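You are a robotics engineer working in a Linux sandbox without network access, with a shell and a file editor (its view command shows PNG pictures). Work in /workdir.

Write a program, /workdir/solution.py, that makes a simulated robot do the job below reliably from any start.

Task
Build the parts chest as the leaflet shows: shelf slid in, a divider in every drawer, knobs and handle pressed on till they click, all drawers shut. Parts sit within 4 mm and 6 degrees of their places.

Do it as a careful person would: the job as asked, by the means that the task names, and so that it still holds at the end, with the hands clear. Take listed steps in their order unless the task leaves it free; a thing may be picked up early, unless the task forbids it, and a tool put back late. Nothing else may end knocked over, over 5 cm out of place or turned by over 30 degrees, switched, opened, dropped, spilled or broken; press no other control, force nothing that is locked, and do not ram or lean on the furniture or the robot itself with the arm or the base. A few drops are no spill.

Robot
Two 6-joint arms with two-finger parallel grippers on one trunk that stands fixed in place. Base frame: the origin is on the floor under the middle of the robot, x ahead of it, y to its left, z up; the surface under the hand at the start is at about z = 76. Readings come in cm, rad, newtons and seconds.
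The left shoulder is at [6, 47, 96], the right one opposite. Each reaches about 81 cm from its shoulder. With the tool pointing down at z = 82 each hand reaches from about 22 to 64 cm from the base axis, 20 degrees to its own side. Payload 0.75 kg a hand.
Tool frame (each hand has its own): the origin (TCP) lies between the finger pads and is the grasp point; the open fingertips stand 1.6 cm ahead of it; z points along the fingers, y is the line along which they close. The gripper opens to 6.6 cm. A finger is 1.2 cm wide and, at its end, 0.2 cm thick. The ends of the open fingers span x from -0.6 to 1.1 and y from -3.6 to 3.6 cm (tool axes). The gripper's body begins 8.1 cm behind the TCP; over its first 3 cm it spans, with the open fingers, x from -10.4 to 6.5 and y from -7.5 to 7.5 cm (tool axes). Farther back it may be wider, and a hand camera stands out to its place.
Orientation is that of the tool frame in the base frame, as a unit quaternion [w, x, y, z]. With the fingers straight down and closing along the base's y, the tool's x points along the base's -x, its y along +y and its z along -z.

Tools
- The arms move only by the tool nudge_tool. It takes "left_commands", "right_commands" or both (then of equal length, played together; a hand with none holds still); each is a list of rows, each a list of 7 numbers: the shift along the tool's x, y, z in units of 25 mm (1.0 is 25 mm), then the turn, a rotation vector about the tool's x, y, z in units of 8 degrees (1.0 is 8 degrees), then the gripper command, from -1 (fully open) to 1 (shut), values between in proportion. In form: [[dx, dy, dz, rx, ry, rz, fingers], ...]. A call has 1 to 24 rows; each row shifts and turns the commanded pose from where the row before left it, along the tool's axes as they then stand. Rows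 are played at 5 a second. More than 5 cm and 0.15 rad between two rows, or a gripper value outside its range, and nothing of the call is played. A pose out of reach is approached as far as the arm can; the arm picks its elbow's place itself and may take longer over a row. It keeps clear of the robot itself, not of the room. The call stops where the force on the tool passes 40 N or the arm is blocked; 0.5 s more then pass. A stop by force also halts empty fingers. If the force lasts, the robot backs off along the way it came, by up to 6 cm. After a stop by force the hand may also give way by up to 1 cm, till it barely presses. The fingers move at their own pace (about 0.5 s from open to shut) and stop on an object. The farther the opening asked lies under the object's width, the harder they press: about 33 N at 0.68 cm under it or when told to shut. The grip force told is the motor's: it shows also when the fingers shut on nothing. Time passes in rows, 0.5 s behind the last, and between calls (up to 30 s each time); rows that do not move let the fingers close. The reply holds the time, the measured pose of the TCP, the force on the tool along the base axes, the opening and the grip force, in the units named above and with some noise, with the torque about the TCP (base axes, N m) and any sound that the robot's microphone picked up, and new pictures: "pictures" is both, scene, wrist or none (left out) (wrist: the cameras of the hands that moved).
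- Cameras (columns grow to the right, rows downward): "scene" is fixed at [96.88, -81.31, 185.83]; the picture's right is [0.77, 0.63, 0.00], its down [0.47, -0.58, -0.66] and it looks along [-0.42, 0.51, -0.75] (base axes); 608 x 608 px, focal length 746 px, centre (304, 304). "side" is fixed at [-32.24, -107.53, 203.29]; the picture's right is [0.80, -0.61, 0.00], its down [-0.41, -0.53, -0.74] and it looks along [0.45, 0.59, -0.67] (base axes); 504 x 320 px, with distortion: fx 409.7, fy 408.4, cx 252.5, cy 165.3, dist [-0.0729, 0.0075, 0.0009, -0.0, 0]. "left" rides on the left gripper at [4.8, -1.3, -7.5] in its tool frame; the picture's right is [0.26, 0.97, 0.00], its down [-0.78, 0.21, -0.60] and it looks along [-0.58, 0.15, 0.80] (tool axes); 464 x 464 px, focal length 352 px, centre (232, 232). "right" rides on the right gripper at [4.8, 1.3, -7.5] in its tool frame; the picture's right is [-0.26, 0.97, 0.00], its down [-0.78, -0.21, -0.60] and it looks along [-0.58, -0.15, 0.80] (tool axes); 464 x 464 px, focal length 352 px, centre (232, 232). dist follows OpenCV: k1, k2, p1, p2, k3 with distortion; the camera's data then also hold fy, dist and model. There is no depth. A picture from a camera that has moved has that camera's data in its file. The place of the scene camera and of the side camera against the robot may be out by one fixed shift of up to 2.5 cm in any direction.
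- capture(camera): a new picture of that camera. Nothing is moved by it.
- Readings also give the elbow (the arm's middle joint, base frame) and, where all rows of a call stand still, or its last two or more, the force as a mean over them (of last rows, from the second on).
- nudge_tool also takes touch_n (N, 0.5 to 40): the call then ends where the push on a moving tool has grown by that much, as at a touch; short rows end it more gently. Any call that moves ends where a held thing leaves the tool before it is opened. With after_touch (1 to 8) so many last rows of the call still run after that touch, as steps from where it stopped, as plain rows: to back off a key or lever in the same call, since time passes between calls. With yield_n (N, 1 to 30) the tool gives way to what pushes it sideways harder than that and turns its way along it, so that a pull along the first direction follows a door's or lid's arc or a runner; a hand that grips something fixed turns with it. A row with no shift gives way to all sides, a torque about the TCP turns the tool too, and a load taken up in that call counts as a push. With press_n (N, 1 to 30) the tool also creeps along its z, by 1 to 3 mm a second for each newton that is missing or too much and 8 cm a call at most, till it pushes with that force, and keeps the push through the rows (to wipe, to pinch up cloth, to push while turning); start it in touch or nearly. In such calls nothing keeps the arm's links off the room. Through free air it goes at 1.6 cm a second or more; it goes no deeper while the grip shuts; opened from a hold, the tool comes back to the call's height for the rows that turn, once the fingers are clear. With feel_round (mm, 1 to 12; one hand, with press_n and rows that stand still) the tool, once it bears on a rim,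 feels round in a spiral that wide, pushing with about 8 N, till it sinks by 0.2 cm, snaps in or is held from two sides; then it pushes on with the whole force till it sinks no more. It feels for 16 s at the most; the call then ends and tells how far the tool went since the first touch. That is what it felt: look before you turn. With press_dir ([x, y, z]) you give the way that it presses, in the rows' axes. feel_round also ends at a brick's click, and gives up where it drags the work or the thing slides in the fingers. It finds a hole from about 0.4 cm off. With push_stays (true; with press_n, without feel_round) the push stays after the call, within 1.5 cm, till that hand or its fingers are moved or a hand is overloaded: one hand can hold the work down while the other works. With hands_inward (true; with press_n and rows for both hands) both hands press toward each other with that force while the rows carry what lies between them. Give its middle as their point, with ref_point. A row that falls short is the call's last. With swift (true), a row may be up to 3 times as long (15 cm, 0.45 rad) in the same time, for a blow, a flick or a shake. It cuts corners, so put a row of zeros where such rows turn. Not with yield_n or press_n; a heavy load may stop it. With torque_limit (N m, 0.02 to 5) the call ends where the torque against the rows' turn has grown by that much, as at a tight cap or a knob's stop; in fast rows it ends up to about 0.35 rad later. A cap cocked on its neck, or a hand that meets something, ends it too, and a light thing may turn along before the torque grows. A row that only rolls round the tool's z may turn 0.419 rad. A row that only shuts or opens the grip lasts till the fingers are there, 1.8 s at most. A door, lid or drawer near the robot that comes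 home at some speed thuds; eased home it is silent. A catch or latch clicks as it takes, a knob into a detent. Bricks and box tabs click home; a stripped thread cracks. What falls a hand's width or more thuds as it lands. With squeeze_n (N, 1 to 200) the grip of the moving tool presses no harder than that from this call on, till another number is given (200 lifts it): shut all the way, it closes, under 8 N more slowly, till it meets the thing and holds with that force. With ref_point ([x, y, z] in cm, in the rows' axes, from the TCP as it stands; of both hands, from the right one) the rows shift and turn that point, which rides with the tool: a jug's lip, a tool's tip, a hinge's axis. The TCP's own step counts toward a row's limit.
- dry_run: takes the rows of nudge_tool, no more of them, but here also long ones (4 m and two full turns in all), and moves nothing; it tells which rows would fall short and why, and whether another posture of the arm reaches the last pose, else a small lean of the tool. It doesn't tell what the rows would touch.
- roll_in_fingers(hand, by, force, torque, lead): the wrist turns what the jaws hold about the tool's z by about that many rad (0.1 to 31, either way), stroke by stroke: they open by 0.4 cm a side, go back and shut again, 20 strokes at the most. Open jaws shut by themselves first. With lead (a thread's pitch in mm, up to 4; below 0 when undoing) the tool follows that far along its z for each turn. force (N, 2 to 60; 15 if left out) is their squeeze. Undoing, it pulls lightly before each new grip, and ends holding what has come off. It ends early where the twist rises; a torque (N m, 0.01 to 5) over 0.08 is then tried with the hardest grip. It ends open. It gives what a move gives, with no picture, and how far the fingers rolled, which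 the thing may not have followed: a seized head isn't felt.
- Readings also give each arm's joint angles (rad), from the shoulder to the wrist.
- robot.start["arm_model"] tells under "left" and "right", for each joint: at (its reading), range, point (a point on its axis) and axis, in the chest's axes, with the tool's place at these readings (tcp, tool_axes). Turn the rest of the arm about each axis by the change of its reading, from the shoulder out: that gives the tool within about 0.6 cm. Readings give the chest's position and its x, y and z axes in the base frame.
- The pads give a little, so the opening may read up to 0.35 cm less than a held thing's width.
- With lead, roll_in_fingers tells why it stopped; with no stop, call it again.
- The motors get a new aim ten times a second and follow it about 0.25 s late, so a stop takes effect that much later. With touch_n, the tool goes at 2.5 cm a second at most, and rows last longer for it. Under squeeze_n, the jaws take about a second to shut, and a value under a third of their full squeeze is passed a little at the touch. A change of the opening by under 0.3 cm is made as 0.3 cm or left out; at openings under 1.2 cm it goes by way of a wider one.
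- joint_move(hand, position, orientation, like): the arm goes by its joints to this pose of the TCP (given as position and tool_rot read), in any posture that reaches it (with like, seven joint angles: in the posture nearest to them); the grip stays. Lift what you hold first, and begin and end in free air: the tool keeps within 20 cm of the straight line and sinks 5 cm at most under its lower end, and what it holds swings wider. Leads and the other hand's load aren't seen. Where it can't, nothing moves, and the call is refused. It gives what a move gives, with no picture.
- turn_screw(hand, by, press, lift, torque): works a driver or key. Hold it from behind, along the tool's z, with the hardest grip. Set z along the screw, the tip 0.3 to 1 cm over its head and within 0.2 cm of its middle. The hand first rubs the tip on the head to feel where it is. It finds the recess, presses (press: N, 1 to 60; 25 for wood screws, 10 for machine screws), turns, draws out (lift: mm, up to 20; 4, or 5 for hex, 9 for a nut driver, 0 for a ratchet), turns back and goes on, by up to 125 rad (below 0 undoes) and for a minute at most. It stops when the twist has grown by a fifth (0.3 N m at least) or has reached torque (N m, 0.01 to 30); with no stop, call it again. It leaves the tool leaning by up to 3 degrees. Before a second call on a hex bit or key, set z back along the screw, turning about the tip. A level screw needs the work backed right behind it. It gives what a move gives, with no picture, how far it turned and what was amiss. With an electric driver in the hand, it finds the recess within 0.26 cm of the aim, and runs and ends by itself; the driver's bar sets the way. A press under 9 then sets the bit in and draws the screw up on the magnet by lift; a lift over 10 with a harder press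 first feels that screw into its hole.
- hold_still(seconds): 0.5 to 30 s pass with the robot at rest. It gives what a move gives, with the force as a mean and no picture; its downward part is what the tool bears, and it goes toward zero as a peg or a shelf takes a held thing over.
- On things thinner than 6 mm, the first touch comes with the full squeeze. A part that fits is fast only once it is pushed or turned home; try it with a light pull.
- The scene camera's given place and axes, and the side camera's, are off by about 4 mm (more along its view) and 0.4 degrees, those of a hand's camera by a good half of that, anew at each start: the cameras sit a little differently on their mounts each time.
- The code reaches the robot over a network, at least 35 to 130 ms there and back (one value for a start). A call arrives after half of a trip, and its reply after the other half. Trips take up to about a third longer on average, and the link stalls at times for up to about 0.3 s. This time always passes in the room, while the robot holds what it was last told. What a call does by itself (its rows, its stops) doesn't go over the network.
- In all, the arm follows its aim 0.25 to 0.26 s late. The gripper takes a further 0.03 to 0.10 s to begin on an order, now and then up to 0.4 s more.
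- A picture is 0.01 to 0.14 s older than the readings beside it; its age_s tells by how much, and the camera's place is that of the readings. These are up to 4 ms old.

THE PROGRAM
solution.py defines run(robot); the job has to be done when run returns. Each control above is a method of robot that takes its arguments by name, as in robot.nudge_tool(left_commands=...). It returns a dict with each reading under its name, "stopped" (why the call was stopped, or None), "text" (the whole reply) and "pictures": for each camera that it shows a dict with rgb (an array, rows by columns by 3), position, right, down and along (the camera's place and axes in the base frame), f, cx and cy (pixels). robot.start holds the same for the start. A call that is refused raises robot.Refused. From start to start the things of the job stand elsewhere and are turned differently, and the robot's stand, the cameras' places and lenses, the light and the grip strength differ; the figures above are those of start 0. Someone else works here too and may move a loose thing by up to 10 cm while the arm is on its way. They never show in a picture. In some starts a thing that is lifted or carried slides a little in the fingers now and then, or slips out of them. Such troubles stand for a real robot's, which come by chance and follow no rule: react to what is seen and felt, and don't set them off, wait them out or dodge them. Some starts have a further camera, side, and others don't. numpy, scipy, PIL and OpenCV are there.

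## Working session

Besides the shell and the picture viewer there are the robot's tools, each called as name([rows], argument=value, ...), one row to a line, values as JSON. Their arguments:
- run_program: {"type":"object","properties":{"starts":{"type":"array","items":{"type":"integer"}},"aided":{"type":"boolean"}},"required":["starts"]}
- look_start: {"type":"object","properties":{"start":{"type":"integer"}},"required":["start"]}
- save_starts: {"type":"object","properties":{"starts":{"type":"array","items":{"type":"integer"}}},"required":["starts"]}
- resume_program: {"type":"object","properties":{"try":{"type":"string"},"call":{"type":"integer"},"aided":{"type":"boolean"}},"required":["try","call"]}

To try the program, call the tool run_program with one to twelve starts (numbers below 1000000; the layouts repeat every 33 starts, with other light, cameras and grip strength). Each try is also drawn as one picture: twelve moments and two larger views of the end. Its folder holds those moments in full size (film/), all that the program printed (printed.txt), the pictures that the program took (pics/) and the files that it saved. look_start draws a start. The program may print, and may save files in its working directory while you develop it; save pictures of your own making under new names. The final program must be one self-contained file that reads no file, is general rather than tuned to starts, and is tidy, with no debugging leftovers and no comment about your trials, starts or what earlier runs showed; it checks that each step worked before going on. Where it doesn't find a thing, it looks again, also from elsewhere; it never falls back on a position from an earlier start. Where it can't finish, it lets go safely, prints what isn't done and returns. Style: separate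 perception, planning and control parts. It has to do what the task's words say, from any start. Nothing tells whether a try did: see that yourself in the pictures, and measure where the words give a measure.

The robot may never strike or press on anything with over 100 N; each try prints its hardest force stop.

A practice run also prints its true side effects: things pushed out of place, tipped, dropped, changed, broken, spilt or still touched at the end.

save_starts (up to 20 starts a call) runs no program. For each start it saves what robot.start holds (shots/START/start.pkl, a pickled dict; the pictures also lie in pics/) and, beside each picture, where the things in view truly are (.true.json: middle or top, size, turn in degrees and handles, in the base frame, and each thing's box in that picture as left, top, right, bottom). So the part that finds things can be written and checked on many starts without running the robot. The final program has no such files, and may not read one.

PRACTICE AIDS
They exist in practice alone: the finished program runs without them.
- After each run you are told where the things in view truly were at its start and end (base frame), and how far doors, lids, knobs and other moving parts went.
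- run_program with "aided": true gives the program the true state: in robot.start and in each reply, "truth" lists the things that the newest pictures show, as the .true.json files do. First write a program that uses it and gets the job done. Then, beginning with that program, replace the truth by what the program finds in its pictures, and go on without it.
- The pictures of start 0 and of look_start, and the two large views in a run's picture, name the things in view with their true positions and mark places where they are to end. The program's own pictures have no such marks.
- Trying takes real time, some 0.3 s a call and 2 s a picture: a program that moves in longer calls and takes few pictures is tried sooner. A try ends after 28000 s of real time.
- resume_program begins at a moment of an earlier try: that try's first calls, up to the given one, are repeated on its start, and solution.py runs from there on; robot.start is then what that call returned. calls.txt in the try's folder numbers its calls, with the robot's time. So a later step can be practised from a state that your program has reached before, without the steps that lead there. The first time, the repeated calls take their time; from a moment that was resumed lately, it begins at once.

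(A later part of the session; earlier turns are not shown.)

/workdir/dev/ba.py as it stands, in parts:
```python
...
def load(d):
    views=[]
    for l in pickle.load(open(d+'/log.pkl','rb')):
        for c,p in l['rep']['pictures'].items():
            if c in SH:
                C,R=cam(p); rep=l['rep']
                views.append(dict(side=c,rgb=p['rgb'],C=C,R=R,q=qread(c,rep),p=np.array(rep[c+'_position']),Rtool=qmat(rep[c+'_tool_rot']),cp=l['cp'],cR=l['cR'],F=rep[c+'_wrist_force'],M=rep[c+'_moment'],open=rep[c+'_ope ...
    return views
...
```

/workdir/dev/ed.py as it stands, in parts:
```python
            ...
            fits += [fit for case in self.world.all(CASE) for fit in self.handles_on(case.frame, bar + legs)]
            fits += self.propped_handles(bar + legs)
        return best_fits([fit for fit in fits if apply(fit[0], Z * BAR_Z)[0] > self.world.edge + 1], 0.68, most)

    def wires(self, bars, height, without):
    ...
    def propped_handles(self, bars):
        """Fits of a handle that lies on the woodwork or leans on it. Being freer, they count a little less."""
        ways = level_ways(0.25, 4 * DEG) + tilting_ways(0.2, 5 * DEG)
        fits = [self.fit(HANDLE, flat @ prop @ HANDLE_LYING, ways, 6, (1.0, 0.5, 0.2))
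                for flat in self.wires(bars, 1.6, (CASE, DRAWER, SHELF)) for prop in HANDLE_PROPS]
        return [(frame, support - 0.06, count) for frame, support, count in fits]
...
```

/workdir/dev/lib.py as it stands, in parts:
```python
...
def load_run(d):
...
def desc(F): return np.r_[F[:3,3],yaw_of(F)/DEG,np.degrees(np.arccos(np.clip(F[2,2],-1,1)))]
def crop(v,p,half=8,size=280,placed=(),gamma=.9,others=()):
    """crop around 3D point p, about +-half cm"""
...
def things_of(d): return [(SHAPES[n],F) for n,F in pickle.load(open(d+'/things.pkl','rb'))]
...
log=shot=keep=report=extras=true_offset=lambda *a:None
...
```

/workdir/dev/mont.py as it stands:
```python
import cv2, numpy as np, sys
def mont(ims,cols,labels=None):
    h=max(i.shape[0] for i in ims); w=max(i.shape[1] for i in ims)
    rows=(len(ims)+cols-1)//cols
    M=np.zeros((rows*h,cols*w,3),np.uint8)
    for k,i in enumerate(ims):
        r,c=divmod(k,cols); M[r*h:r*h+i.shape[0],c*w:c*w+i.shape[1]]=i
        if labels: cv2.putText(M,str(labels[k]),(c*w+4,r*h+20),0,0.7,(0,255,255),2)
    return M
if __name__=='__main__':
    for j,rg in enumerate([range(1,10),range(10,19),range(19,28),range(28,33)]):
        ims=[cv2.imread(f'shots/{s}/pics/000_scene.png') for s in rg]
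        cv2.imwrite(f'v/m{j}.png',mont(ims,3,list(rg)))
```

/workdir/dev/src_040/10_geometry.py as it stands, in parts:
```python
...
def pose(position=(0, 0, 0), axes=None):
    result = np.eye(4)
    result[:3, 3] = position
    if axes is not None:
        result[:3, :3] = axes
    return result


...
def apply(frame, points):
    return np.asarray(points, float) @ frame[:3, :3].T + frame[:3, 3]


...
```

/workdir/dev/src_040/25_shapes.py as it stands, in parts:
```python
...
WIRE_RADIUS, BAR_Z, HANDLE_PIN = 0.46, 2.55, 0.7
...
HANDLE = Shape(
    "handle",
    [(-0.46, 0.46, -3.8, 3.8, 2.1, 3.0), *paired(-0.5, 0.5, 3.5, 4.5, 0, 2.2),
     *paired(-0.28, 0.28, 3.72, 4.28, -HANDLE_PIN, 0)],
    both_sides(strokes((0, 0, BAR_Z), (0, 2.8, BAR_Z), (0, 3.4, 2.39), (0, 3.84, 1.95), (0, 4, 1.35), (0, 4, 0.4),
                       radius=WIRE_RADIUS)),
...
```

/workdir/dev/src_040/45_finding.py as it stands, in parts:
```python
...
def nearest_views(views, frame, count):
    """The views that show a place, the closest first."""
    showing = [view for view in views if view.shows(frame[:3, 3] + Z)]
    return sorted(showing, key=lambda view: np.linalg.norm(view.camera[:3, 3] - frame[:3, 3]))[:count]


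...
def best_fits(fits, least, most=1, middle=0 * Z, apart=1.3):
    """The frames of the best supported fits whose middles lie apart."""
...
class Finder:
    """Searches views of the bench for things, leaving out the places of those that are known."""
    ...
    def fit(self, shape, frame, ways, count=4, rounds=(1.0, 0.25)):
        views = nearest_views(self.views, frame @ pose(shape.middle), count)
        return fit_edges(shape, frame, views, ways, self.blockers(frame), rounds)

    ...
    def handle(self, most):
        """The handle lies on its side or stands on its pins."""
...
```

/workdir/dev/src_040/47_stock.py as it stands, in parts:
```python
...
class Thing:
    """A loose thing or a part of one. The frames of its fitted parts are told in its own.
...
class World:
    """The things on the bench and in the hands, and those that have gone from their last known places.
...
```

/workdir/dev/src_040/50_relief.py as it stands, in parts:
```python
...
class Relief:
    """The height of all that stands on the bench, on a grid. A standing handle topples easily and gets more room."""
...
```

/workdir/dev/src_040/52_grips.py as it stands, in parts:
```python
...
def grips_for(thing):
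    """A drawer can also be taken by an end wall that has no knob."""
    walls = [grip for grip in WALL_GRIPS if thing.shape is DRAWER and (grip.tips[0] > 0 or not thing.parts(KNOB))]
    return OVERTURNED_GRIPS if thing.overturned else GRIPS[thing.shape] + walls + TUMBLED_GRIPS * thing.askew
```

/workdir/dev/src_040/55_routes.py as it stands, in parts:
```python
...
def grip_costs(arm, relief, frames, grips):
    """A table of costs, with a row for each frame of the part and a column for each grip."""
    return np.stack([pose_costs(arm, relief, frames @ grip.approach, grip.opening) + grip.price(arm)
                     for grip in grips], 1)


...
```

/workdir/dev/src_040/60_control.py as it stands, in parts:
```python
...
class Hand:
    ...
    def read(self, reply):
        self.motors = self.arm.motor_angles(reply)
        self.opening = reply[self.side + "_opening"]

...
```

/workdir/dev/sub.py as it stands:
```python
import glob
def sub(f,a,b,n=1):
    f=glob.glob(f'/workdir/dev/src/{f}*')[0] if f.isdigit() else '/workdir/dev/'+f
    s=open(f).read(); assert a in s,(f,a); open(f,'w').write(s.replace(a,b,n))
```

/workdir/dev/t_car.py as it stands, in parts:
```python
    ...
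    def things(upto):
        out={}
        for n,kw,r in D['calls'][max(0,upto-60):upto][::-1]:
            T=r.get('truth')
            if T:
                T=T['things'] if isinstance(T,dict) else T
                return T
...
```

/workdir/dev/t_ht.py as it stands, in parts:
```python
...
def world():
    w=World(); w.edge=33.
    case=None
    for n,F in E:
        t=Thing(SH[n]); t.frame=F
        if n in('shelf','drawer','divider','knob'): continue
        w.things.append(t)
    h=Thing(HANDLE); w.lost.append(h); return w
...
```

run_program(starts=[26,3,8,12,15,17,20,23,29,31], aided=true)

```text
start 26: the program ran to its end; ended at 429 s after 163 calls; force stops 0; side effects: none; picture: runs/041_start26/film.png
truly, at the start (base frame, cm): chest case middle [55.4, -14.9, 81.3], turned -98.0 degrees; ribbed shelf middle [63.0, -45.0, 78.3], turned -90.0 degrees; small steel drawer middle [45.0, 25.1, 77.8], turned -59.0 degrees; drawer divider middle [50.7, -39.3, 78.4], turned -80.0 degrees; small steel drawer middle [44.3, 13.5, 77.8], turned -77.0 degrees; drawer divider middle [51.2, -42.4, 78.4], turned -80.0 degrees; small steel drawer middle [41.8, -1.1, 77.8], turned -88.0 degrees; drawer divider middle [51.8, -45.6, 78.4], turned -80.0 degrees; small steel drawer middle [63.7, 24.2, 77.8], turned -103.0 degrees; drawer divider middle [52.4, -48.7, 78.4], turned -80.0 degrees; small steel drawer middle [56.4, 13.2, 77.8], turned -92.0 degrees; drawer divider middle [52.9, -51.9, 78.4], turned -80.0 degrees; small steel drawer middle [54.8, 2.3, 77.8], turned -94.0 degrees; drawer divider middle [53.5, -55.0, 78.4], turned -80.0 degrees; red knob middle [42.1, -24.9, 76.8], turned 102.0 degrees; red knob middle [37.8, -53.9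, 76.8], turned -152.0 degrees
truly, at the end (base frame, cm): chest case middle [53.9, -15.2, 81.3], turned -102.0 degrees; ribbed shelf middle [63.0, -45.0, 78.3], turned -90.0 degrees; small steel drawer middle [45.0, 25.1, 77.8], turned -59.0 degrees; drawer divider middle [50.7, -39.3, 78.4], turned -80.0 degrees; small steel drawer middle [44.3, 13.5, 77.8], turned -77.0 degrees; drawer divider middle [51.3, -42.4, 78.4], turned -80.0 degrees; small steel drawer middle [41.8, -1.1, 77.8], turned -88.0 degrees; drawer divider middle [51.8, -45.6, 78.4], turned -80.0 degrees; small steel drawer middle [63.7, 24.2, 77.8], turned -103.0 degrees; drawer divider middle [52.4, -48.7, 78.4], turned -80.0 degrees; small steel drawer middle [56.4, 13.2, 77.8], turned -92.0 degrees; drawer divider middle [53.0, -51.9, 78.4], turned -80.0 degrees; small steel drawer middle [54.8, 2.3, 77.8], turned -94.0 degrees; drawer divider middle [53.5, -55.0, 78.4], turned -80.0 degrees; red knob middle [42.1, -24.9, 76.8], turned 102.0 degrees; red knob middle [37.8, -53.9, 76.8], turned -152.0 degrees
stopped in row 6 (right hand): the held thing left the tool; the commanded pose is now the measured one
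fitted after 1 failures [False]
163 calls

start 3: the program ran to its end; ended at 111 s after 38 calls; force stops 0; side effects: none; picture: runs/041_start3/film.png
truly, at the start (base frame, cm): chest case middle [59.6, 5.7, 81.3], turned 87.0 degrees; ribbed shelf middle [63.0, -25.2, 78.3], turned -91.0 degrees; small steel drawer middle [44.0, 43.6, 77.8], turned -93.0 degrees; drawer divider middle [50.6, -10.7, 78.4], turned -84.0 degrees; small steel drawer middle [42.2, 30.4, 77.8], turned -91.0 degrees; drawer divider middle [50.9, -13.9, 78.4], turned -84.0 degrees; small steel drawer middle [46.2, 22.9, 77.8], turned -90.0 degrees; drawer divider middle [51.2, -17.1, 78.4], turned -84.0 degrees; small steel drawer middle [66.7, 41.5, 77.8], turned -115.0 degrees; drawer divider middle [51.6, -20.3, 78.4], turned -84.0 degrees; small steel drawer middle [52.5, 34.2, 77.8], turned -87.0 degrees; drawer divider middle [51.9, -23.5, 78.4], turned -84.0 degrees; small steel drawer middle [60.5, 22.8, 77.8], turned -91.0 degrees; drawer divider middle [52.2, -26.6, 78.4], turned -84.0 degrees; red knob middle [62.7, -10.0, 76.8], turned -76.0 degrees; red knob middle [70.5, -30.4, 76.8], turned -177.0 degrees
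truly, at the end (base frame, cm): chest case middle [59.6, 5.7, 81.3], turned 87.0 degrees; ribbed shelf middle [63.0, -25.2, 78.3], turned -91.0 degrees; small steel drawer middle [44.0, 43.6, 77.8], turned -93.0 degrees; drawer divider middle [50.6, -10.7, 78.4], turned -84.0 degrees; small steel drawer middle [42.2, 30.4, 77.8], turned -91.0 degrees; drawer divider middle [50.9, -13.9, 78.4], turned -84.0 degrees; small steel drawer middle [46.2, 22.9, 77.8], turned -90.0 degrees; drawer divider middle [51.2, -17.1, 78.4], turned -84.0 degrees; small steel drawer middle [66.7, 41.5, 77.8], turned -115.0 degrees; drawer divider middle [51.6, -20.3, 78.4], turned -84.0 degrees; small steel drawer middle [52.5, 34.2, 77.8], turned -87.0 degrees; drawer divider middle [51.9, -23.5, 78.4], turned -84.0 degrees; small steel drawer middle [60.5, 22.8, 77.8], turned -91.0 degrees; drawer divider middle [52.2, -26.6, 78.4], turned -84.0 degrees; red knob middle [62.7, -10.0, 76.8], turned -76.0 degrees; red knob middle [70.5, -30.4, 76.8], turned -177.0 degrees
<run_path>.Failure: stopped in row 3 (left hand): the held thing left the tool; the commanded pose is now the measured one

start 8: the program ran to its end; ended at 338 s after 138 calls; force stops 0; side effects: none; picture: runs/041_start8/film.png
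truly, at the start (base frame, cm): chest case middle [56.9, -1.9, 81.3], turned 105.0 degrees; ribbed shelf middle [67.3, -23.1, 77.7], turned 19.0 degrees; small steel drawer middle [45.5, 42.0, 77.8], turned -73.0 degrees; drawer divider middle [50.1, -18.0, 78.4], turned -88.0 degrees; small steel drawer middle [42.0, 32.9, 77.8], turned -106.0 degrees; drawer divider middle [50.2, -21.2, 78.4], turned -88.0 degrees; small steel drawer middle [53.0, 13.9, 77.8], turned -68.0 degrees; drawer divider middle [50.3, -24.4, 78.4], turned -88.0 degrees; small steel drawer middle [62.5, 40.9, 77.8], turned -91.0 degrees; drawer divider middle [50.4, -27.6, 78.4], turned -88.0 degrees; small steel drawer middle [58.1, 32.3, 77.8], turned -86.0 degrees; drawer divider middle [50.5, -30.8, 78.4], turned -88.0 degrees; small steel drawer middle [54.2, 25.1, 77.8], turned -87.0 degrees; drawer divider middle [50.6, -34.0, 78.4], turned -88.0 degrees; red knob middle [39.6, -4.1, 76.8], turned 166.0 degrees; red knob middle [47.5, -2.3, 76.8], turned -167.0 degrees
truly, at the end (base frame, cm): chest case middle [55.8, -5.4, 81.3], turned 73.0 degrees; ribbed shelf middle [67.3, -23.1, 77.7], turned 19.0 degrees; small steel drawer middle [45.5, 42.0, 77.8], turned -73.0 degrees; drawer divider middle [50.1, -18.0, 78.4], turned -88.0 degrees; small steel drawer middle [42.0, 32.9, 77.8], turned -106.0 degrees; drawer divider middle [50.2, -21.2, 78.4], turned -88.0 degrees; small steel drawer middle [53.0, 13.9, 77.8], turned -68.0 degrees; drawer divider middle [50.3, -24.4, 78.4], turned -88.0 degrees; small steel drawer middle [62.5, 40.9, 77.8], turned -91.0 degrees; drawer divider middle [50.4, -27.6, 78.4], turned -88.0 degrees; small steel drawer middle [58.1, 32.3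, 77.8], turned -86.0 degrees; drawer divider middle [50.5, -30.8, 78.4], turned -88.0 degrees; small steel drawer middle [54.2, 25.1, 77.8], turned -87.0 degrees; drawer divider middle [50.6, -34.0, 78.4], turned -88.0 degrees; red knob middle [39.6, -4.1, 76.8], turned 166.0 degrees; red knob middle [47.5, -2.3, 76.8], turned -167.0 degrees
fitted after 0 failures [False]
138 calls

start 12: the program ran to its end; ended at 487 s after 138 calls; force stops 0; side effects: none; picture: runs/041_start12/film.png
truly, at the start (base frame, cm): chest case middle [53.9, -5.8, 81.3], turned -123.0 degrees; ribbed shelf middle [64.4, -42.1, 78.3], turned 89.0 degrees; small steel drawer middle [47.1, 28.8, 77.8], turned -92.0 degrees; drawer divider middle [53.0, -26.8, 78.4], turned -88.0 degrees; small steel drawer middle [47.2, 21.4, 77.8], turned -91.0 degrees; drawer divider middle [53.1, -30.0, 78.4], turned -88.0 degrees; small steel drawer middle [46.5, 9.7, 77.8], turned -72.0 degrees; drawer divider middle [53.2, -33.2, 78.4], turned -88.0 degrees; small steel drawer middle [66.7, 33.1, 77.8], turned -77.0 degrees; drawer divider middle [53.3, -36.4, 78.4], turned -88.0 degrees; small steel drawer middle [58.9, 20.6, 77.8], turned -92.0 degrees; drawer divider middle [53.4, -39.6, 78.4], turned -88.0 degrees; small steel drawer middle [58.8, 13.1, 77.8], turned -88.0 degrees; drawer divider middle [53.5, -42.8, 78.4], turned -88.0 degrees; red knob middle [36.4, -45.5, 76.8], turned 109.0 degrees; red knob middle [46.6, -50.8, 76.8], turned 89.0 degrees
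truly, at the end (base frame, cm): chest case middle [53.9, -5.8, 81.3], turned -123.0 degrees; ribbed shelf middle [64.4, -42.1, 78.3], turned 89.0 degrees; small steel drawer middle [47.1, 28.8, 77.8], turned -92.0 degrees; drawer divider middle [53.0, -26.8, 78.4], turned -88.0 degrees; small steel drawer middle [47.2, 21.4, 77.8], turned -91.0 degrees; drawer divider middle [53.1, -30.0, 78.4], turned -88.0 degrees; small steel drawer middle [46.5, 9.7, 77.8], turned -72.0 degrees; drawer divider middle [53.2, -33.2, 78.4], turned -88.0 degrees; small steel drawer middle [66.7, 33.1, 77.8], turned -77.0 degrees; drawer divider middle [53.3, -36.4, 78.4], turned -88.0 degrees; small steel drawer middle [58.9, 20.6, 77.8], turned -92.0 degrees; drawer divider middle [53.4, -39.6, 78.4], turned -88.0 degrees; small steel drawer middle [58.8, 13.1, 77.8], turned -88.0 degrees; drawer divider middle [53.5, -42.8, 78.4], turned -88.0 degrees; red knob middle [36.4, -45.5, 76.8], turned 109.0 degrees; red knob middle [46.6, -50.8, 76.8], turned 89.0 degrees
no handle is found
no handle is found
no handle is found
138 calls

start 15: the program ran to its end; ended at 91 s after 22 calls; force stops 0; side effects: none; picture: runs/041_start15/film.png
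truly, at the start (base frame, cm): chest case middle [57.7, -2.6, 81.3], turned -80.0 degrees; ribbed shelf middle [71.7, -29.3, 77.9], turned 31.0 degrees; small steel drawer middle [45.4, 33.5, 77.8], turned -70.0 degrees; drawer divider middle [53.0, -28.4, 78.4], turned -97.0 degrees; small steel drawer middle [42.6, 23.9, 77.8], turned -82.0 degrees; drawer divider middle [52.6, -31.6, 78.4], turned -97.0 degrees; small steel drawer middle [42.1, 15.5, 77.8], turned -76.0 degrees; drawer divider middle [52.2, -34.8, 78.4], turned -97.0 degrees; small steel drawer middle [56.4, 34.2, 77.8], turned -80.0 degrees; drawer divider middle [51.8, -38.0, 78.4], turned -97.0 degrees; small steel drawer middle [58.3, 24.4, 77.8], turned -103.0 degrees; drawer divider middle [51.4, -41.1, 78.4], turned -97.0 degrees; small steel drawer middle [59.9, 11.9, 77.8], turned -74.0 degrees; drawer divider middle [51.0, -44.3, 78.4], turned -97.0 degrees; red knob middle [57.7, -17.7, 76.8], turned -132.0 degrees; red knob middle [45.0, -16.4, 76.8], turned -115.0 degrees
truly, at the end (base frame, cm): chest case middle [57.7, -2.6, 81.3], turned -80.0 degrees; ribbed shelf middle [71.7, -29.3, 77.9], turned 31.0 degrees; small steel drawer middle [45.4, 33.5, 77.8], turned -70.0 degrees; drawer divider middle [53.0, -28.4, 78.4], turned -97.0 degrees; small steel drawer middle [42.6, 23.9, 77.8], turned -82.0 degrees; drawer divider middle [52.6, -31.6, 78.4], turned -97.0 degrees; small steel drawer middle [42.1, 15.5, 77.8], turned -76.0 degrees; drawer divider middle [52.2, -34.8, 78.4], turned -97.0 degrees; small steel drawer middle [56.4, 34.2, 77.8], turned -80.0 degrees; drawer divider middle [51.8, -38.0, 78.4], turned -97.0 degrees; small steel drawer middle [58.3,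 24.4, 77.8], turned -103.0 degrees; drawer divider middle [51.4, -41.1, 78.4], turned -97.0 degrees; small steel drawer middle [59.9, 11.9, 77.8], turned -74.0 degrees; drawer divider middle [51.0, -44.3, 78.4], turned -97.0 degrees; red knob middle [57.7, -17.7, 76.8], turned -132.0 degrees; red knob middle [45.0, -16.4, 76.8], turned -115.0 degrees
<run_path>.NoWay: no way to bring the handle where it is needed

start 17: the program ran to its end; ended at 415 s after 113 calls; force stops 0; side effects: none; picture: runs/041_start17/film.png
truly, at the start (base frame, cm): chest case middle [53.1, -6.0, 81.3], turned 100.0 degrees; ribbed shelf middle [67.4, -30.9, 77.8], turned -106.0 degrees; small steel drawer middle [44.4, 29.8, 77.8], turned -79.0 degrees; drawer divider middle [52.2, -25.5, 78.4], turned -90.0 degrees; small steel drawer middle [44.2, 21.2, 77.8], turned -89.0 degrees; drawer divider middle [52.2, -28.7, 78.4], turned -90.0 degrees; small steel drawer middle [44.1, 11.2, 77.8], turned -118.0 degrees; drawer divider middle [52.2, -31.9, 78.4], turned -90.0 degrees; small steel drawer middle [57.8, 31.9, 77.8], turned -68.0 degrees; drawer divider middle [52.2, -35.1, 78.4], turned -90.0 degrees; small steel drawer middle [59.8, 22.9, 77.8], turned -84.0 degrees; drawer divider middle [52.2, -38.3, 78.4], turned -90.0 degrees; small steel drawer middle [59.5, 14.6, 77.8], turned -81.0 degrees; drawer divider middle [52.2, -41.5, 78.4], turned -90.0 degrees; red knob middle [58.0, -20.8, 76.8], turned 176.0 degrees; red knob middle [47.0, -27.6, 76.8], turned -122.0 degrees
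truly, at the end (base frame, cm): chest case middle [53.1, -6.0, 81.3], turned 100.0 degrees; ribbed shelf middle [67.4, -30.9, 77.8], turned -106.0 degrees; small steel drawer middle [44.4, 29.8, 77.8], turned -79.0 degrees; drawer divider middle [52.2, -25.5, 78.4], turned -90.0 degrees; small steel drawer middle [44.2, 21.2, 77.8], turned -89.0 degrees; drawer divider middle [52.2, -28.7, 78.4], turned -90.0 degrees; small steel drawer middle [44.1, 11.2, 77.8], turned -118.0 degrees; drawer divider middle [52.2, -31.9, 78.4], turned -90.0 degrees; small steel drawer middle [57.8, 31.9, 77.8], turned -68.0 degrees; drawer divider middle [52.2, -35.1, 78.4], turned -90.0 degrees; small steel drawer middle [59.8, 22.9, 77.8], turned -84.0 degrees; drawer divider middle [52.2, -38.3, 78.4], turned -90.0 degrees; small steel drawer middle [59.5, 14.6, 77.8], turned -81.0 degrees; drawer divider middle [52.2, -41.5, 78.4], turned -90.0 degrees; red knob middle [58.0, -20.8, 76.8], turned 176.0 degrees; red knob middle [47.0, -27.6, 76.8], turned -122.0 degrees
no way to bring the handle where it is needed
no way to bring the handle where it is needed
no way to bring the handle where it is needed
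113 calls

start 20: the program ran to its end; ended at 399 s after 114 calls; force stops 0; side effects: none; picture: runs/041_start20/film.png
truly, at the start (base frame, cm): chest case middle [52.3, -23.3, 81.3], turned 89.0 degrees; ribbed shelf middle [63.1, -46.1, 78.3], turned -97.0 degrees; small steel drawer middle [46.6, 24.2, 77.8], turned -85.0 degrees; drawer divider middle [53.1, -36.2, 78.4], turned -99.0 degrees; small steel drawer middle [41.6, 11.0, 77.8], turned -91.0 degrees; drawer divider middle [52.6, -39.3, 78.4], turned -99.0 degrees; small steel drawer middle [46.2, 3.6, 77.8], turned -93.0 degrees; drawer divider middle [52.1, -42.5, 78.4], turned -99.0 degrees; small steel drawer middle [70.7, 21.7, 77.8], turned -114.0 degrees; drawer divider middle [51.6, -45.6, 78.4], turned -99.0 degrees; small steel drawer middle [56.8, 15.9, 77.8], turned -73.0 degrees; drawer divider middle [51.1, -48.8, 78.4], turned -99.0 degrees; small steel drawer middle [57.4, 4.1, 77.8], turned -108.0 degrees; drawer divider middle [50.5, -52.0, 78.4], turned -99.0 degrees; red knob middle [50.2, -63.9, 76.8], turned -106.0 degrees; red knob middle [43.1, -27.4, 76.8], turned 157.0 degrees
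truly, at the end (base frame, cm): chest case middle [52.3, -23.3, 81.3], turned 89.0 degrees; ribbed shelf middle [63.1, -46.1, 78.3], turned -97.0 degrees; small steel drawer middle [46.6, 24.2, 77.8], turned -85.0 degrees; drawer divider middle [53.1, -36.2, 78.4], turned -99.0 degrees; small steel drawer middle [41.6, 11.0, 77.8], turned -91.0 degrees; drawer divider middle [52.6, -39.3, 78.4], turned -99.0 degrees; small steel drawer middle [46.2, 3.6, 77.8], turned -93.0 degrees; drawer divider middle [52.1, -42.5, 78.4], turned -99.0 degrees; small steel drawer middle [70.7, 21.7, 77.8], turned -114.0 degrees; drawer divider middle [51.6, -45.6, 78.4], turned -99.0 degrees; small steel drawer middle [56.8, 15.9, 77.8], turned -73.0 degrees; drawer divider middle [51.1, -48.8, 78.4], turned -99.0 degrees; small steel drawer middle [57.4, 4.1, 77.8], turned -108.0 degrees; drawer divider middle [50.5, -52.0, 78.4], turned -99.0 degrees; red knob middle [50.2, -63.9, 76.8], turned -106.0 degrees; red knob middle [43.1, -27.4, 76.8], turned 157.0 degrees
no way to bring the handle where it is needed
no way to bring the handle where it is needed
no way to bring the handle where it is needed
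114 calls

start 23: the program ran to its end; ended at 471 s after 144 calls; force stops 0; side effects: none; picture: runs/041_start23/film.png
truly, at the start (base frame, cm): chest case middle [57.2, -4.6, 81.3], turned 77.0 degrees; ribbed shelf middle [66.5, -35.0, 78.3], turned -100.0 degrees; small steel drawer middle [47.9, 29.1, 77.8], turned -99.0 degrees; drawer divider middle [53.5, -27.2, 78.4], turned -89.0 degrees; small steel drawer middle [45.6, 21.2, 77.8], turned -93.0 degrees; drawer divider middle [53.5, -30.4, 78.4], turned -89.0 degrees; small steel drawer middle [41.3, 7.9, 77.8], turned -94.0 degrees; drawer divider middle [53.6, -33.6, 78.4], turned -89.0 degrees; small steel drawer middle [60.0, 32.3, 77.8], turned -86.0 degrees; drawer divider middle [53.6, -36.8, 78.4], turned -89.0 degrees; small steel drawer middle [61.2, 23.9, 77.8], turned -89.0 degrees; drawer divider middle [53.7, -40.0, 78.4], turned -89.0 degrees; small steel drawer middle [60.0, 12.0, 77.8], turned -124.0 degrees; drawer divider middle [53.8, -43.2, 78.4], turned -89.0 degrees; red knob middle [37.4, -30.3, 76.8], turned 171.0 degrees; red knob middle [64.0, -21.6, 76.8], turned 147.0 degrees
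truly, at the end (base frame, cm): chest case middle [57.2, -4.6, 81.3], turned 77.0 degrees; ribbed shelf middle [66.5, -35.0, 78.3], turned -100.0 degrees; small steel drawer middle [47.9, 29.1, 77.8], turned -99.0 degrees; drawer divider middle [53.5, -27.2, 78.4], turned -89.0 degrees; small steel drawer middle [45.6, 21.2, 77.8], turned -93.0 degrees; drawer divider middle [53.5, -30.4, 78.4], turned -89.0 degrees; small steel drawer middle [41.3, 7.9, 77.8], turned -94.0 degrees; drawer divider middle [53.6, -33.6, 78.4], turned -89.0 degrees; small steel drawer middle [60.0, 32.3, 77.8], turned -86.0 degrees; drawer divider middle [53.6, -36.8, 78.4], turned -89.0 degrees; small steel drawer middle [61.2, 23.9, 77.8], turned -89.0 degrees; drawer divider middle [53.7, -40.0, 78.4], turned -89.0 degrees; small steel drawer middle [60.0, 12.0, 77.8], turned -124.0 degrees; drawer divider middle [53.8, -43.2, 78.4], turned -89.0 degrees; red knob middle [37.4, -30.3, 76.8], turned 171.0 degrees; red knob middle [64.0, -21.6, 76.8], turned 147.0 degrees
no handle is found
stopped in row 1 (right hand): the held thing left the tool; the commanded pose is now the measured one
no handle is found
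144 calls

start 29: the program ran to its end; ended at 271 s after 116 calls; force stops 0; side effects: none; picture: runs/041_start29/film.png
truly, at the start (base frame, cm): chest case middle [54.2, 0.5, 81.3], turned -174.0 degrees; ribbed shelf middle [65.2, -47.3, 77.7], turned 98.0 degrees; small steel drawer middle [47.7, 34.7, 77.8], turned -57.0 degrees; drawer divider middle [52.8, -27.7, 78.4], turned -92.0 degrees; small steel drawer middle [46.1, 21.7, 77.8], turned -82.0 degrees; drawer divider middle [52.7, -30.9, 78.4], turned -92.0 degrees; small steel drawer middle [44.8, 12.0, 77.8], turned -81.0 degrees; drawer divider middle [52.6, -34.1, 78.4], turned -92.0 degrees; small steel drawer middle [65.7, 34.2, 77.8], turned -53.0 degrees; drawer divider middle [52.4, -37.3, 78.4], turned -92.0 degrees; small steel drawer middle [59.6, 22.4, 77.8], turned -77.0 degrees; drawer divider middle [52.3, -40.5, 78.4], turned -92.0 degrees; small steel drawer middle [57.8, 11.7, 77.8], turned -84.0 degrees; drawer divider middle [52.2, -43.7, 78.4], turned -92.0 degrees; red knob middle [37.4, -33.0, 76.8], turned -71.0 degrees; red knob middle [63.3, -9.6, 76.8], turned -174.0 degrees
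truly, at the end (base frame, cm): chest case middle [54.1, 0.5, 81.3], turned -174.0 degrees; ribbed shelf middle [65.2, -47.3, 77.7], turned 98.0 degrees; small steel drawer middle [47.7, 34.7, 77.8], turned -57.0 degrees; drawer divider middle [52.8, -27.7, 78.4], turned -92.0 degrees; small steel drawer middle [46.1, 21.7, 77.8], turned -82.0 degrees; drawer divider middle [52.7, -30.9, 78.4], turned -92.0 degrees; small steel drawer middle [44.8, 12.0, 77.8], turned -81.0 degrees; drawer divider middle [52.6, -34.1, 78.4], turned -92.0 degrees; small steel drawer middle [65.7, 34.2, 77.8], turned -53.0 degrees; drawer divider middle [52.4, -37.3, 78.4], turned -92.0 degrees; small steel drawer middle [59.6, 22.4, 77.8], turned -77.0 degrees; drawer divider middle [52.3, -40.5, 78.4], turned -92.0 degrees; small steel drawer middle [57.8, 11.7, 77.8], turned -84.0 degrees; drawer divider middle [52.2, -43.7, 78.4], turned -92.0 degrees; red knob middle [37.4, -33.0, 76.8], turned -71.0 degrees; red knob middle [63.3, -9.6, 76.8], turned -174.0 degrees
fitted after 0 failures [False]
116 calls

start 31: the program ran to its end; ended at 518 s after 146 calls; force stops 0; side effects: none; picture: runs/041_start31/film.png
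truly, at the start (base frame, cm): chest case middle [59.3, 9.5, 81.3], turned -91.0 degrees; ribbed shelf middle [61.2, -23.7, 78.3], turned -88.0 degrees; small steel drawer middle [45.0, 42.1, 77.8], turned -129.0 degrees; drawer divider middle [52.2, -15.5, 78.4], turned -90.0 degrees; small steel drawer middle [46.4, 32.4, 77.8], turned -90.0 degrees; drawer divider middle [52.2, -18.7, 78.4], turned -90.0 degrees; small steel drawer middle [43.6, 21.8, 77.8], turned -64.0 degrees; drawer divider middle [52.2, -21.9, 78.4], turned -90.0 degrees; small steel drawer middle [58.2, 42.7, 77.8], turned -104.0 degrees; drawer divider middle [52.2, -25.1, 78.4], turned -90.0 degrees; small steel drawer middle [59.7, 30.3, 77.8], turned -98.0 degrees; drawer divider middle [52.2, -28.3, 78.4], turned -90.0 degrees; small steel drawer middle [58.4, 22.9, 77.8], turned -90.0 degrees; drawer divider middle [52.2, -31.5, 78.4], turned -90.0 degrees; red knob middle [61.3, -41.2, 76.9], turned 14.0 degrees; red knob middle [43.7, -3.5, 76.8], turned -92.0 degrees
truly, at the end (base frame, cm): chest case middle [59.3, 9.5, 81.3], turned -91.0 degrees; ribbed shelf middle [61.2, -23.7, 78.3], turned -88.0 degrees; small steel drawer middle [45.0, 42.1, 77.8], turned -129.0 degrees; drawer divider middle [52.2, -15.5, 78.4], turned -90.0 degrees; small steel drawer middle [46.4, 32.4, 77.8], turned -90.0 degrees; drawer divider middle [52.2, -18.7, 78.4], turned -90.0 degrees; small steel drawer middle [43.6, 21.8, 77.8], turned -64.0 degrees; drawer divider middle [52.2, -21.9, 78.4], turned -90.0 degrees; small steel drawer middle [58.2, 42.7, 77.8], turned -104.0 degrees; drawer divider middle [52.2, -25.1, 78.4], turned -90.0 degrees; small steel drawer middle [59.7, 30.3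, 77.8], turned -98.0 degrees; drawer divider middle [52.2, -28.3, 78.4], turned -90.0 degrees; small steel drawer middle [58.4, 22.9, 77.8], turned -90.0 degrees; drawer divider middle [52.2, -31.5, 78.4], turned -90.0 degrees; red knob middle [61.3, -41.2, 76.9], turned 14.0 degrees; red knob middle [43.7, -3.5, 76.8], turned -92.0 degrees
no handle is found
no handle is found
no handle is found
146 calls
```

```bash
cd /workdir/dev; grep -n "def handle(self" -A18 src/45_finding.py; for s in 26 8 12 17 20 23 29 31; do echo == $s; grep -a "LEFT AT\|STATE\|found handle\|FAILURE\|handle fits\|TAKE" /workdir/runs/041_start$s/log.txt | cut -c1-200; done
```

```text
232:    def handle(self, most):
233-        """The handle lies on its side or stands on its pins."""
234-        fits, bar, legs = [], [(-0.2, 0.2, -3.2, 3.2)], [(0.5, 2.6, 3.8, 4.2), (0.5, 2.6, -4.2, -3.8)]
235-        for stance, bars in ((HANDLE_LYING, bar + legs), (HANDLE_STANDING, bar)):
236-            share = np.sqrt(self.share("steel", apply(stance, Z * BAR_Z)[2], (CASE, DRAWER, SHELF, RACK), 0.5))
237-            wide = cv2.morphologyEx(share, cv2.MORPH_OPEN, np.ones((int(2.2 / self.chart.cell),) * 2))
238-            share[self.chart.places[..., 0] < self.world.edge] = 0
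239-            found = self.chart.matches(np.maximum(share - wide, 0), bars, [(-1.5, bars[-1][1] + 1.5, -5.4, 5.4)],
240-                                       np.arange(0, 360, 7.5) * DEG, 3, 3, 0.3)
241-            fits += [self.fit(HANDLE, flat @ stance, level_ways(0.25, 4 * DEG), 6) for flat, _ in found]
242-        if any(thing.shape is HANDLE for thing in self.world.lost):
243-            fits += [fit for case in self.world.all(CASE) for fit in self.handles_on(case.frame, bar + legs)]
244-        log("handles", [(desc(f), round(s, 2), c) for f, s, c in fits if s > 0.6])
245-        return best_fits([fit for fit in fits if apply(fit[0], Z * BAR_Z)[0] > self.world.edge + 1], 0.68, most)
246-
247-    def handles_on(self, case, bars):
248-        """Fits of a handle that stands in the case's sockets or has toppled from them, maybe with a pin on one."""
249-        share = (1 - self.share("green", CASE_TOP + 0.6, prior=1.0)) * self.chart.covered(footprint(CASE, case, 0.5))
250-        found = self.chart.matches(share, bars, [(-1.5, 4.1, -5.4, 5.4)], np.arange(0, 360, 7.5) * DEG, 2, 4, 0.15)
== 26
[20] found handle [ 41.65 -14.62  76.62 -14.85  93.5 ] None
[22] TAKE handle right [ 1.6  -4.    0.05] 0 0 0.0 [ 41.65 -14.62  76.62 -14.85  93.5 ]
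[39] TAKE handle right [0.   0.   0.05] -90 0 0.0 [ 43.8  -58.95  76.62 -83.94  93.5 ]
[53] LEFT AT [ 42.56 -53.26  78.35  -3.94  93.65]
[77] found handle [ 41.9  -52.97  76.62  -8.69  93.5 ] [-1.77 -0.23 -0.57 -3.44  0.14  0.3 ]
[79] STATE [(array([ 41.9 , -52.97,  76.62,  -8.69,  93.5 ]), array([ 1.  ,  0.  , -0.06]))]
[79] TAKE handle right [1.75 4.   0.26] 180 -25.0 0.0 [ 41.9  -52.97  76.62  -8.69  93.5 ]
[95] FAILURE stopped in row 6 (right hand): the held thing left the tool; the commanded pose is now the measured one fit_handle>travel>go>follow>follow>run cpu19 w165
[119] found handle [ 40.12 -44.04  76.62 176.19  93.5 ] [  -3.78    8.25  -11.72 -168.17   -3.91  -51.56]
[121] TAKE handle right [1.69 4.   0.18] 180 -15.0 0.0 [ 40.12 -44.04  76.62 176.19  93.5 ]
== 8
[20] found handle [41.22 13.63 76.62 89.44 93.5 ] None
[22] TAKE handle left [0.   0.   0.05] -90 0 0.0 [41.22 13.63 76.62 89.44 93.5 ]
[35] LEFT AT [ 42.78   3.73  78.35 121.97  93.57]
[59] found handle [ 43.13   3.47  76.62 117.82  93.5 ] [-1.75  0.17 -0.3  -2.46  0.07  0.26]
[61] STATE [(array([ 43.13,   3.47,  76.62, 117.82,  93.5 ]), array([ 1.  ,  0.  , -0.06]))]
[61] TAKE case right [ 0.    4.   10.19] 225.0 35 0.0 [  56.84   -2.15   76.   -165.85    0.  ]
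[80] TAKE handle left [1.75 4.   0.26] 0 25.0 0.0 [ 43.13   3.47  76.62 117.82  93.5 ]
[102] TAKE handle left [ 1.75 -4.    0.26] 180 -25.0 0.0 [41.96 19.63 76.62 56.09 93.5 ]
== 12
[20] found handle [36.15  7.74 76.62 -9.27 93.5 ] None
[22] TAKE handle left [ 1.75 -4.    0.26] 0 25.0 0.0 [36.15  7.74 76.62 -9.27 93.5 ]
[43] LEFT AT [41.76 -4.49 78.62 50.94 93.76]
[76] STATE []
[76] FAILURE no handle is found fit_handle>loose cpu18 w159
[107] FAILURE no handle is found fit_handle>loose cpu25 w221
[138] FAILURE no handle is found fit_handle>loose cpu32 w276
== 17
[20] found handle [ 36.68 -30.35  76.62 -17.79  93.5 ] None
[26] TAKE handle right [1.75 4.   0.26] 180 -25.0 0.0 [ 36.68 -30.35  76.62 -17.79  93.5 ]
[38] LEFT AT [ 44.93 -34.62  78.43 166.35  93.73]
[63] found handle [ 44.92 -34.64  76.62 164.37  93.5 ] [-1.8  -0.03  0.12 -0.43  0.23  0.13]
[65] STATE [(array([ 44.92, -34.64,  76.62, 164.37,  93.5 ]), array([ 1.  ,  0.  , -0.06]))]
[65] FAILURE no way to bring the handle where it is needed fit_handle>fetch>shift>make_room>plan_room cpu22 w149
[89] FAILURE no way to bring the handle where it is needed fit_handle>fetch>shift>make_room>plan_room cpu29 w199
[113] FAILURE no way to bring the handle where it is needed fit_handle>fetch>shift>make_room>plan_room cpu37 w242
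== 20
[20] found handle [ 45.28  -4.32  76.62 -94.87  93.5 ] None
[22] TAKE handle right [1.75 4.   0.26] 0 25.0 0.0 [ 45.28  -4.32  76.62 -94.87  93.5 ]
[40] LEFT AT [  41.48  -16.82   78.3  -157.91   93.63]
[64] found handle [  40.37  -17.04   76.62 -167.81   93.5 ] [-1.61  0.05  1.23 -2.7   0.12  0.63]
[66] STATE [(array([  40.37,  -17.04,   76.62, -167.81,   93.5 ]), array([ 1.  ,  0.  , -0.06]))]
[66] FAILURE no way to bring the handle where it is needed fit_handle>fetch>shift>make_room>plan_room cpu17 w129
[90] FAILURE no way to bring the handle where it is needed fit_handle>fetch>shift>make_room>plan_room cpu23 w179
[114] FAILURE no way to bring the handle where it is needed fit_handle>fetch>shift>make_room>plan_room cpu30 w226
== 23
[20] found handle [  48.26  -14.22   76.62 -170.6    93.5 ] None
[22] TAKE handle right [1.75 4.   0.26] 0 25.0 0.0 [  48.26  -14.22   76.62 -170.6    93.5 ]
[34] LEFT AT [  44.22  -24.68   78.44 -115.83   93.61]
[68] STATE []
[68] FAILURE no handle is found fit_handle>loose cpu18 w150
[90] found handle [  44.52  -23.93   76.62 -111.77   93.5 ] [-1.87  0.06 -0.69  4.11  0.11 -0.25]
[92] TAKE handle right [ 1.75 -4.    0.26] 0 25.0 0.0 [  44.52  -23.93   76.62 -111.77   93.5 ]
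[110] FAILURE stopped in row 1 (right hand): the held thing left the tool; the commanded pose is now the measured one fit_handle>fetch>shift>carry>put>travel_and_look>travel>go>follow>follow>run cpu23
[144] FAILURE no handle is found fit_handle>loose cpu30 w268
== 29
[20] found handle [ 52.26 -18.38  76.62 169.72  93.5 ] None
[22] TAKE handle right [ 1.75 -4.    0.26] 0 25.0 0.0 [ 52.26 -18.38  76.62 169.72  93.5 ]
[44] LEFT AT [  42.39   -0.62   78.3  -167.91   93.48]
[68] found handle [  41.38   -0.91   76.62 -167.61   93.5 ] [-1.62 -0.07  1.15  0.2  -0.02 -0.02]
[70] STATE [(array([  41.38,   -0.91,   76.62, -167.61,   93.5 ]), array([ 1.  ,  0.  , -0.06]))]
[70] TAKE handle left [1.75 4.   0.26] 180 -25.0 0.0 [  41.38   -0.91   76.62 -167.61   93.5 ]
== 31
[20] found handle [  50.36   -3.02   76.62 -172.49   93.5 ] None
[22] TAKE handle right [ 1.75 -4.    0.26] 180 -25.0 0.0 [  50.36   -3.02   76.62 -172.49   93.5 ]
[42] LEFT AT [  42.27  -15.11   78.42 -147.7    93.35]
[78] STATE []
[78] FAILURE no handle is found fit_handle>loose cpu19 w151
[112] FAILURE no handle is found fit_handle>loose cpu27 w215
[146] FAILURE no handle is found fit_handle>loose cpu35 w280
```

```bash
cd /workdir/dev; python3 - <<'EOF'
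s=open('ed.py').read()
s=s.replace("""bar + legs)]
        return best_fits([fit for fit in fits if apply(fit[0], Z * BAR_Z)[0] > self.world.edge + 1], 0.68, most)
''','''""","""bar + legs)]
        log("handles", [(desc(f), round(s, 2), c) for f, s, c in fits if s > 0.6])
        return best_fits([fit for fit in fits if apply(fit[0], Z * BAR_Z)[0] > self.world.edge + 1], 0.68, most)
''','''""")
s=s.replace("""            fits += self.propped_handles(bar + legs)
""","""            fits += self.propped_handles(bar + legs)
        log("handles", [(desc(f), round(s, 2), c) for f, s, c in fits if s > 0.6])
""")
open('ed.py','w').write(s)
EOF
python3 ed.py && cat > t_prop.py <<'EOF'
from lib import *
from multiprocessing import Pool
def world_of(d):
    w=World(); w.edge=pickle.load(open(d+'/edge.pkl','rb'))
    for s,F in things_of(d):
        if s is HANDLE: continue
        t=Thing(s); t.frame=F; w.things.append(t)
    w.lost.append(Thing(HANDLE)); return w
def one(d):
    D,arms,V=load_run(d); w=world_of(d)
    c=int([l for l in open(d+'/log.txt',errors='ignore') if 'STATE' in l][0][1:].split(']')[0])
    c0=int([l for l in open(d+'/log.txt',errors='ignore') if 'LEFT AT' in l][0][1:].split(']')[0])
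    views=[v for t in ('tour','peek') for v in V.get(t,[]) if c0<v.call<=c]
    f=Finder(views,w); out=[]
    globals()['log']=lambda *a: out.append(a)
    t=time.time(); r=f.handle(1); t=time.time()-t
    fits=sorted([a for a in out if a[0]=='handles'][0][1],key=lambda x:-x[1])
    txt=f'{d[-11:]} {t:.1f}s '+' | '.join(f'{a.round(1)} {s} {c}' for a,s,c in fits[:3])
    if not r: return txt+' NONE',[]
    F=r[0]; t=Thing(HANDLE); t.frame=F; w.things.append(t); rel=Relief(w,t)
    costs=np.array([grip_costs(a,rel,F[None],grips_for(t))[0] for a in arms.values()])
    txt+=f'\n    up {F[2,:3]} level {[ (a.round(1),s) for a,s,c in fits if abs(a[2]-76.62)<0.005][:1]} grips {(costs<np.inf).sum()} best {costs.min():.1f}'
    return txt,[crop(v,apply(F,HANDLE.middle),7,220,[(HANDLE,F)]) for v in nearest_views(views,F@pose(HANDLE.middle),3)]
if __name__=='__main__':
    ds=[d for d in sys.argv[1:] if os.path.exists(d+'/edge.pkl')]
    R=Pool(4).map(one,ds); ims=[];lab=[]
    for d,(t,i) in zip(ds,R): print(t); ims+=i; lab+=[d.split('start')[1]]*len(i)
    cv2.imwrite('/workdir/v/a.png',mont(ims,6,lab))
EOF
python3 t_prop.py /workdir/runs/041_*
```

```text
multiprocessing.pool.RemoteTraceback: 
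"""
Traceback (most recent call last):
  File "/workdir/dev/t_prop.py", line 17, in one
    fits=sorted([a for a in out if a[0]=='handles'][0][1],key=lambda x:-x[1])
                ~~~~~~~~~~~~~~~~~~~~~~~~~~~~~~~~~~~^^^
IndexError: list index out of range
"""

The above exception was the direct cause of the following exception:

Traceback (most recent call last):
  File "/workdir/dev/t_prop.py", line 26, in <module>
    R=Pool(4).map(one,ds); ims=[];lab=[]
IndexError: list index out of range
```

View /workdir/v/a.png

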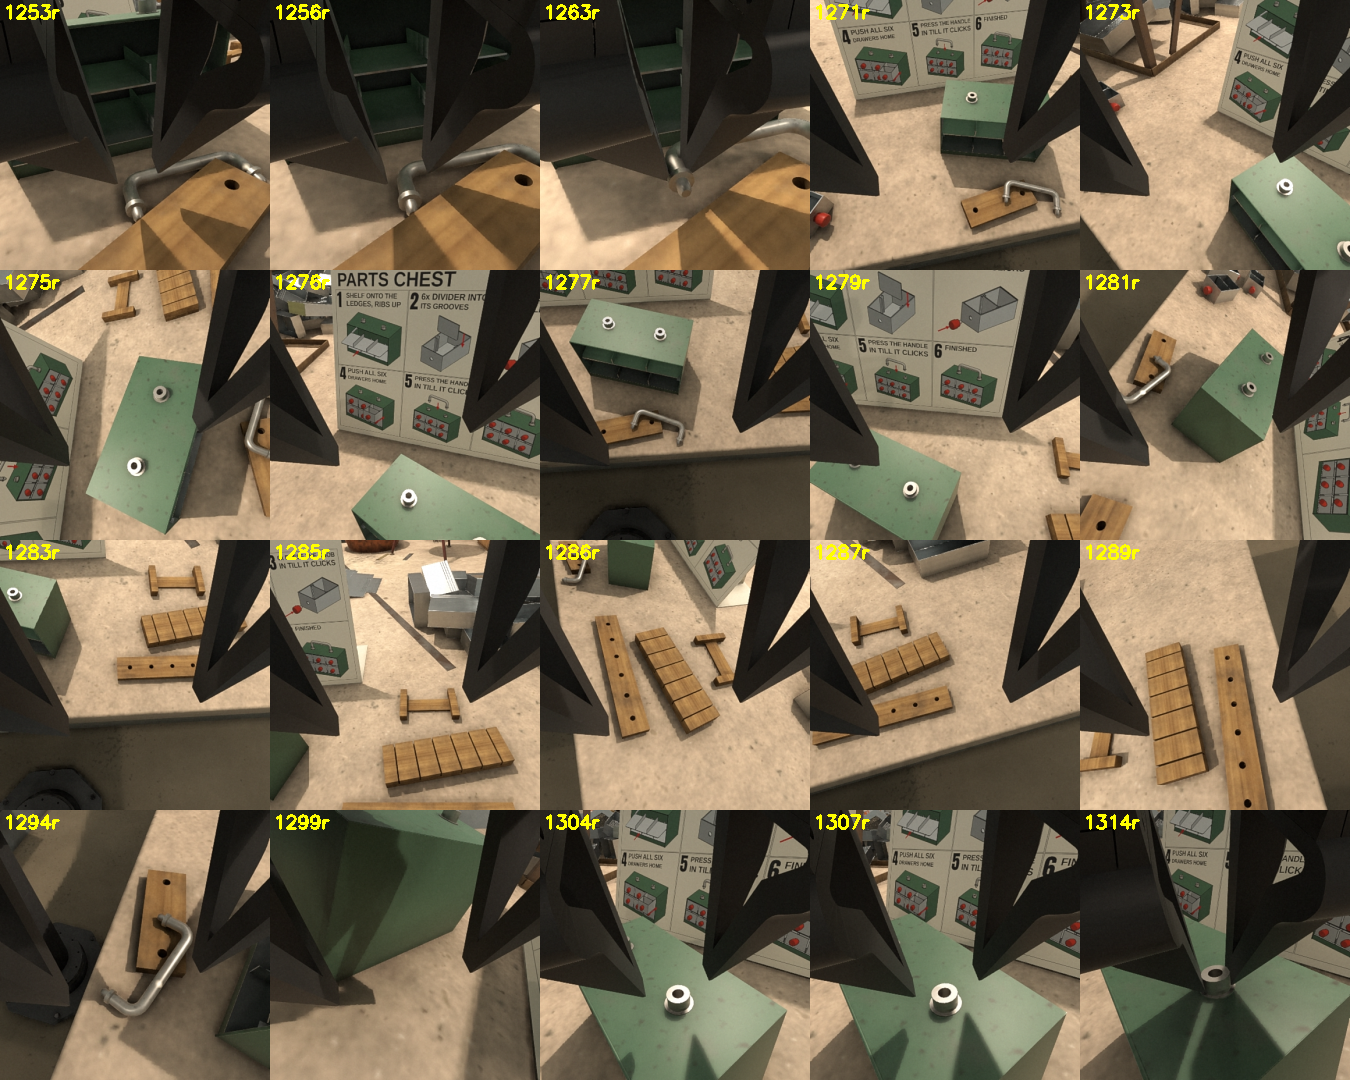

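```bash
cd /workdir/dev; sed -i "s/globals()\['log'\]=lambda/import lib; lib.log=lambda/" t_prop.py; python3 t_prop.py /workdir/runs/041_*
```

```text
041_start12 10.1s [40.7 -5.  78.  32.8 95.5] 0.81 429 | [40.7 -5.  77.9 39.3 93.7] 0.81 426 | [40.7 -5.  77.9 38.5 93.8] 0.81 430
    up [ 1.   -0.02 -0.1 ] level [] grips 20 best 6.2
041_start17 8.4s [ 45.  -34.7  78.  169.2  98.1] 0.9 204 | [ 45.  -34.7  78.  169.4  98.6] 0.9 202 | [ 45.  -34.7  78.  170.1  98.1] 0.9 202
    up [ 0.99  0.01 -0.14] level [(array([ 44.9, -34.6,  76.6, 164.4,  93.5]), 0.73)] grips 26 best 4.5
041_start20 8.3s [  40.   -17.2   77.9 -167.5  125.7] 0.83 294 | [  39.9  -17.2   77.9 -167.6  126. ] 0.83 304 | [  40.   -17.2   77.9 -167.9  123.8] 0.83 294
    up [ 0.83 -0.   -0.56] level [(array([  40.4,  -17. ,   76.6, -167.8,   93.5]), 0.71)] grips 4 best 6.4
041_start23 9.2s [ 44.2 -24.4  76.6  65.4  63.5] 0.76 344 | [ 44.2 -24.4  76.6  65.6  64.4] 0.75 343 | [ 44.2 -24.3  76.8  62.9  69.2] 0.73 343
    up [0.89 0.01 0.45] level [] grips 6 best 1.2
041_start26 7.9s [ 41.6 -53.3  78.   -3.   99.2] 0.89 187 | [ 41.6 -53.3  77.9  10.3  92.1] 0.89 186 | [ 41.6 -53.3  77.9  -2.7  99.1] 0.89 189
    up [ 0.98  0.01 -0.18] level [(array([ 41.9, -53. ,  76.6,  -8.7,  93.5]), 0.78)] grips 18 best 1.3
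041_start29 8.7s [ 41.3  -0.9  77.3 133.9  95.7] 0.89 386 | [ 41.3  -0.9  77.2 119.8  93.1] 0.89 380 | [ 41.3  -0.9  77.2 111.4  91.7] 0.89 381
    up [ 0.99 -0.16 -0.03] level [(array([  41.4,   -0.9,   76.6, -167.7,   93.5]), 0.81)] grips 0 best inf
041_start31 7.9s [ 41.7 -14.9  77.3  75.4  81. ] 0.83 361 | [ 41.7 -14.9  77.3  75.   80.8] 0.83 359 | [ 41.7 -14.9  77.3  76.2  81.1] 0.82 357
    up [ 0.98 -0.15  0.16] level [] grips 23 best 4.0
/041_start8 7.4s [ 42.8   3.4  78.  117.3  96.5] 0.89 282 | [ 42.8   3.4  77.9 117.5  94.1] 0.89 277 | [ 42.8   3.4  77.8 121.4  93.1] 0.89 322
    up [ 1.    0.   -0.05] level [(array([ 43.1,   3.5,  76.6, 117.8,  93.5]), 0.73)] grips 34 best 1.2
```

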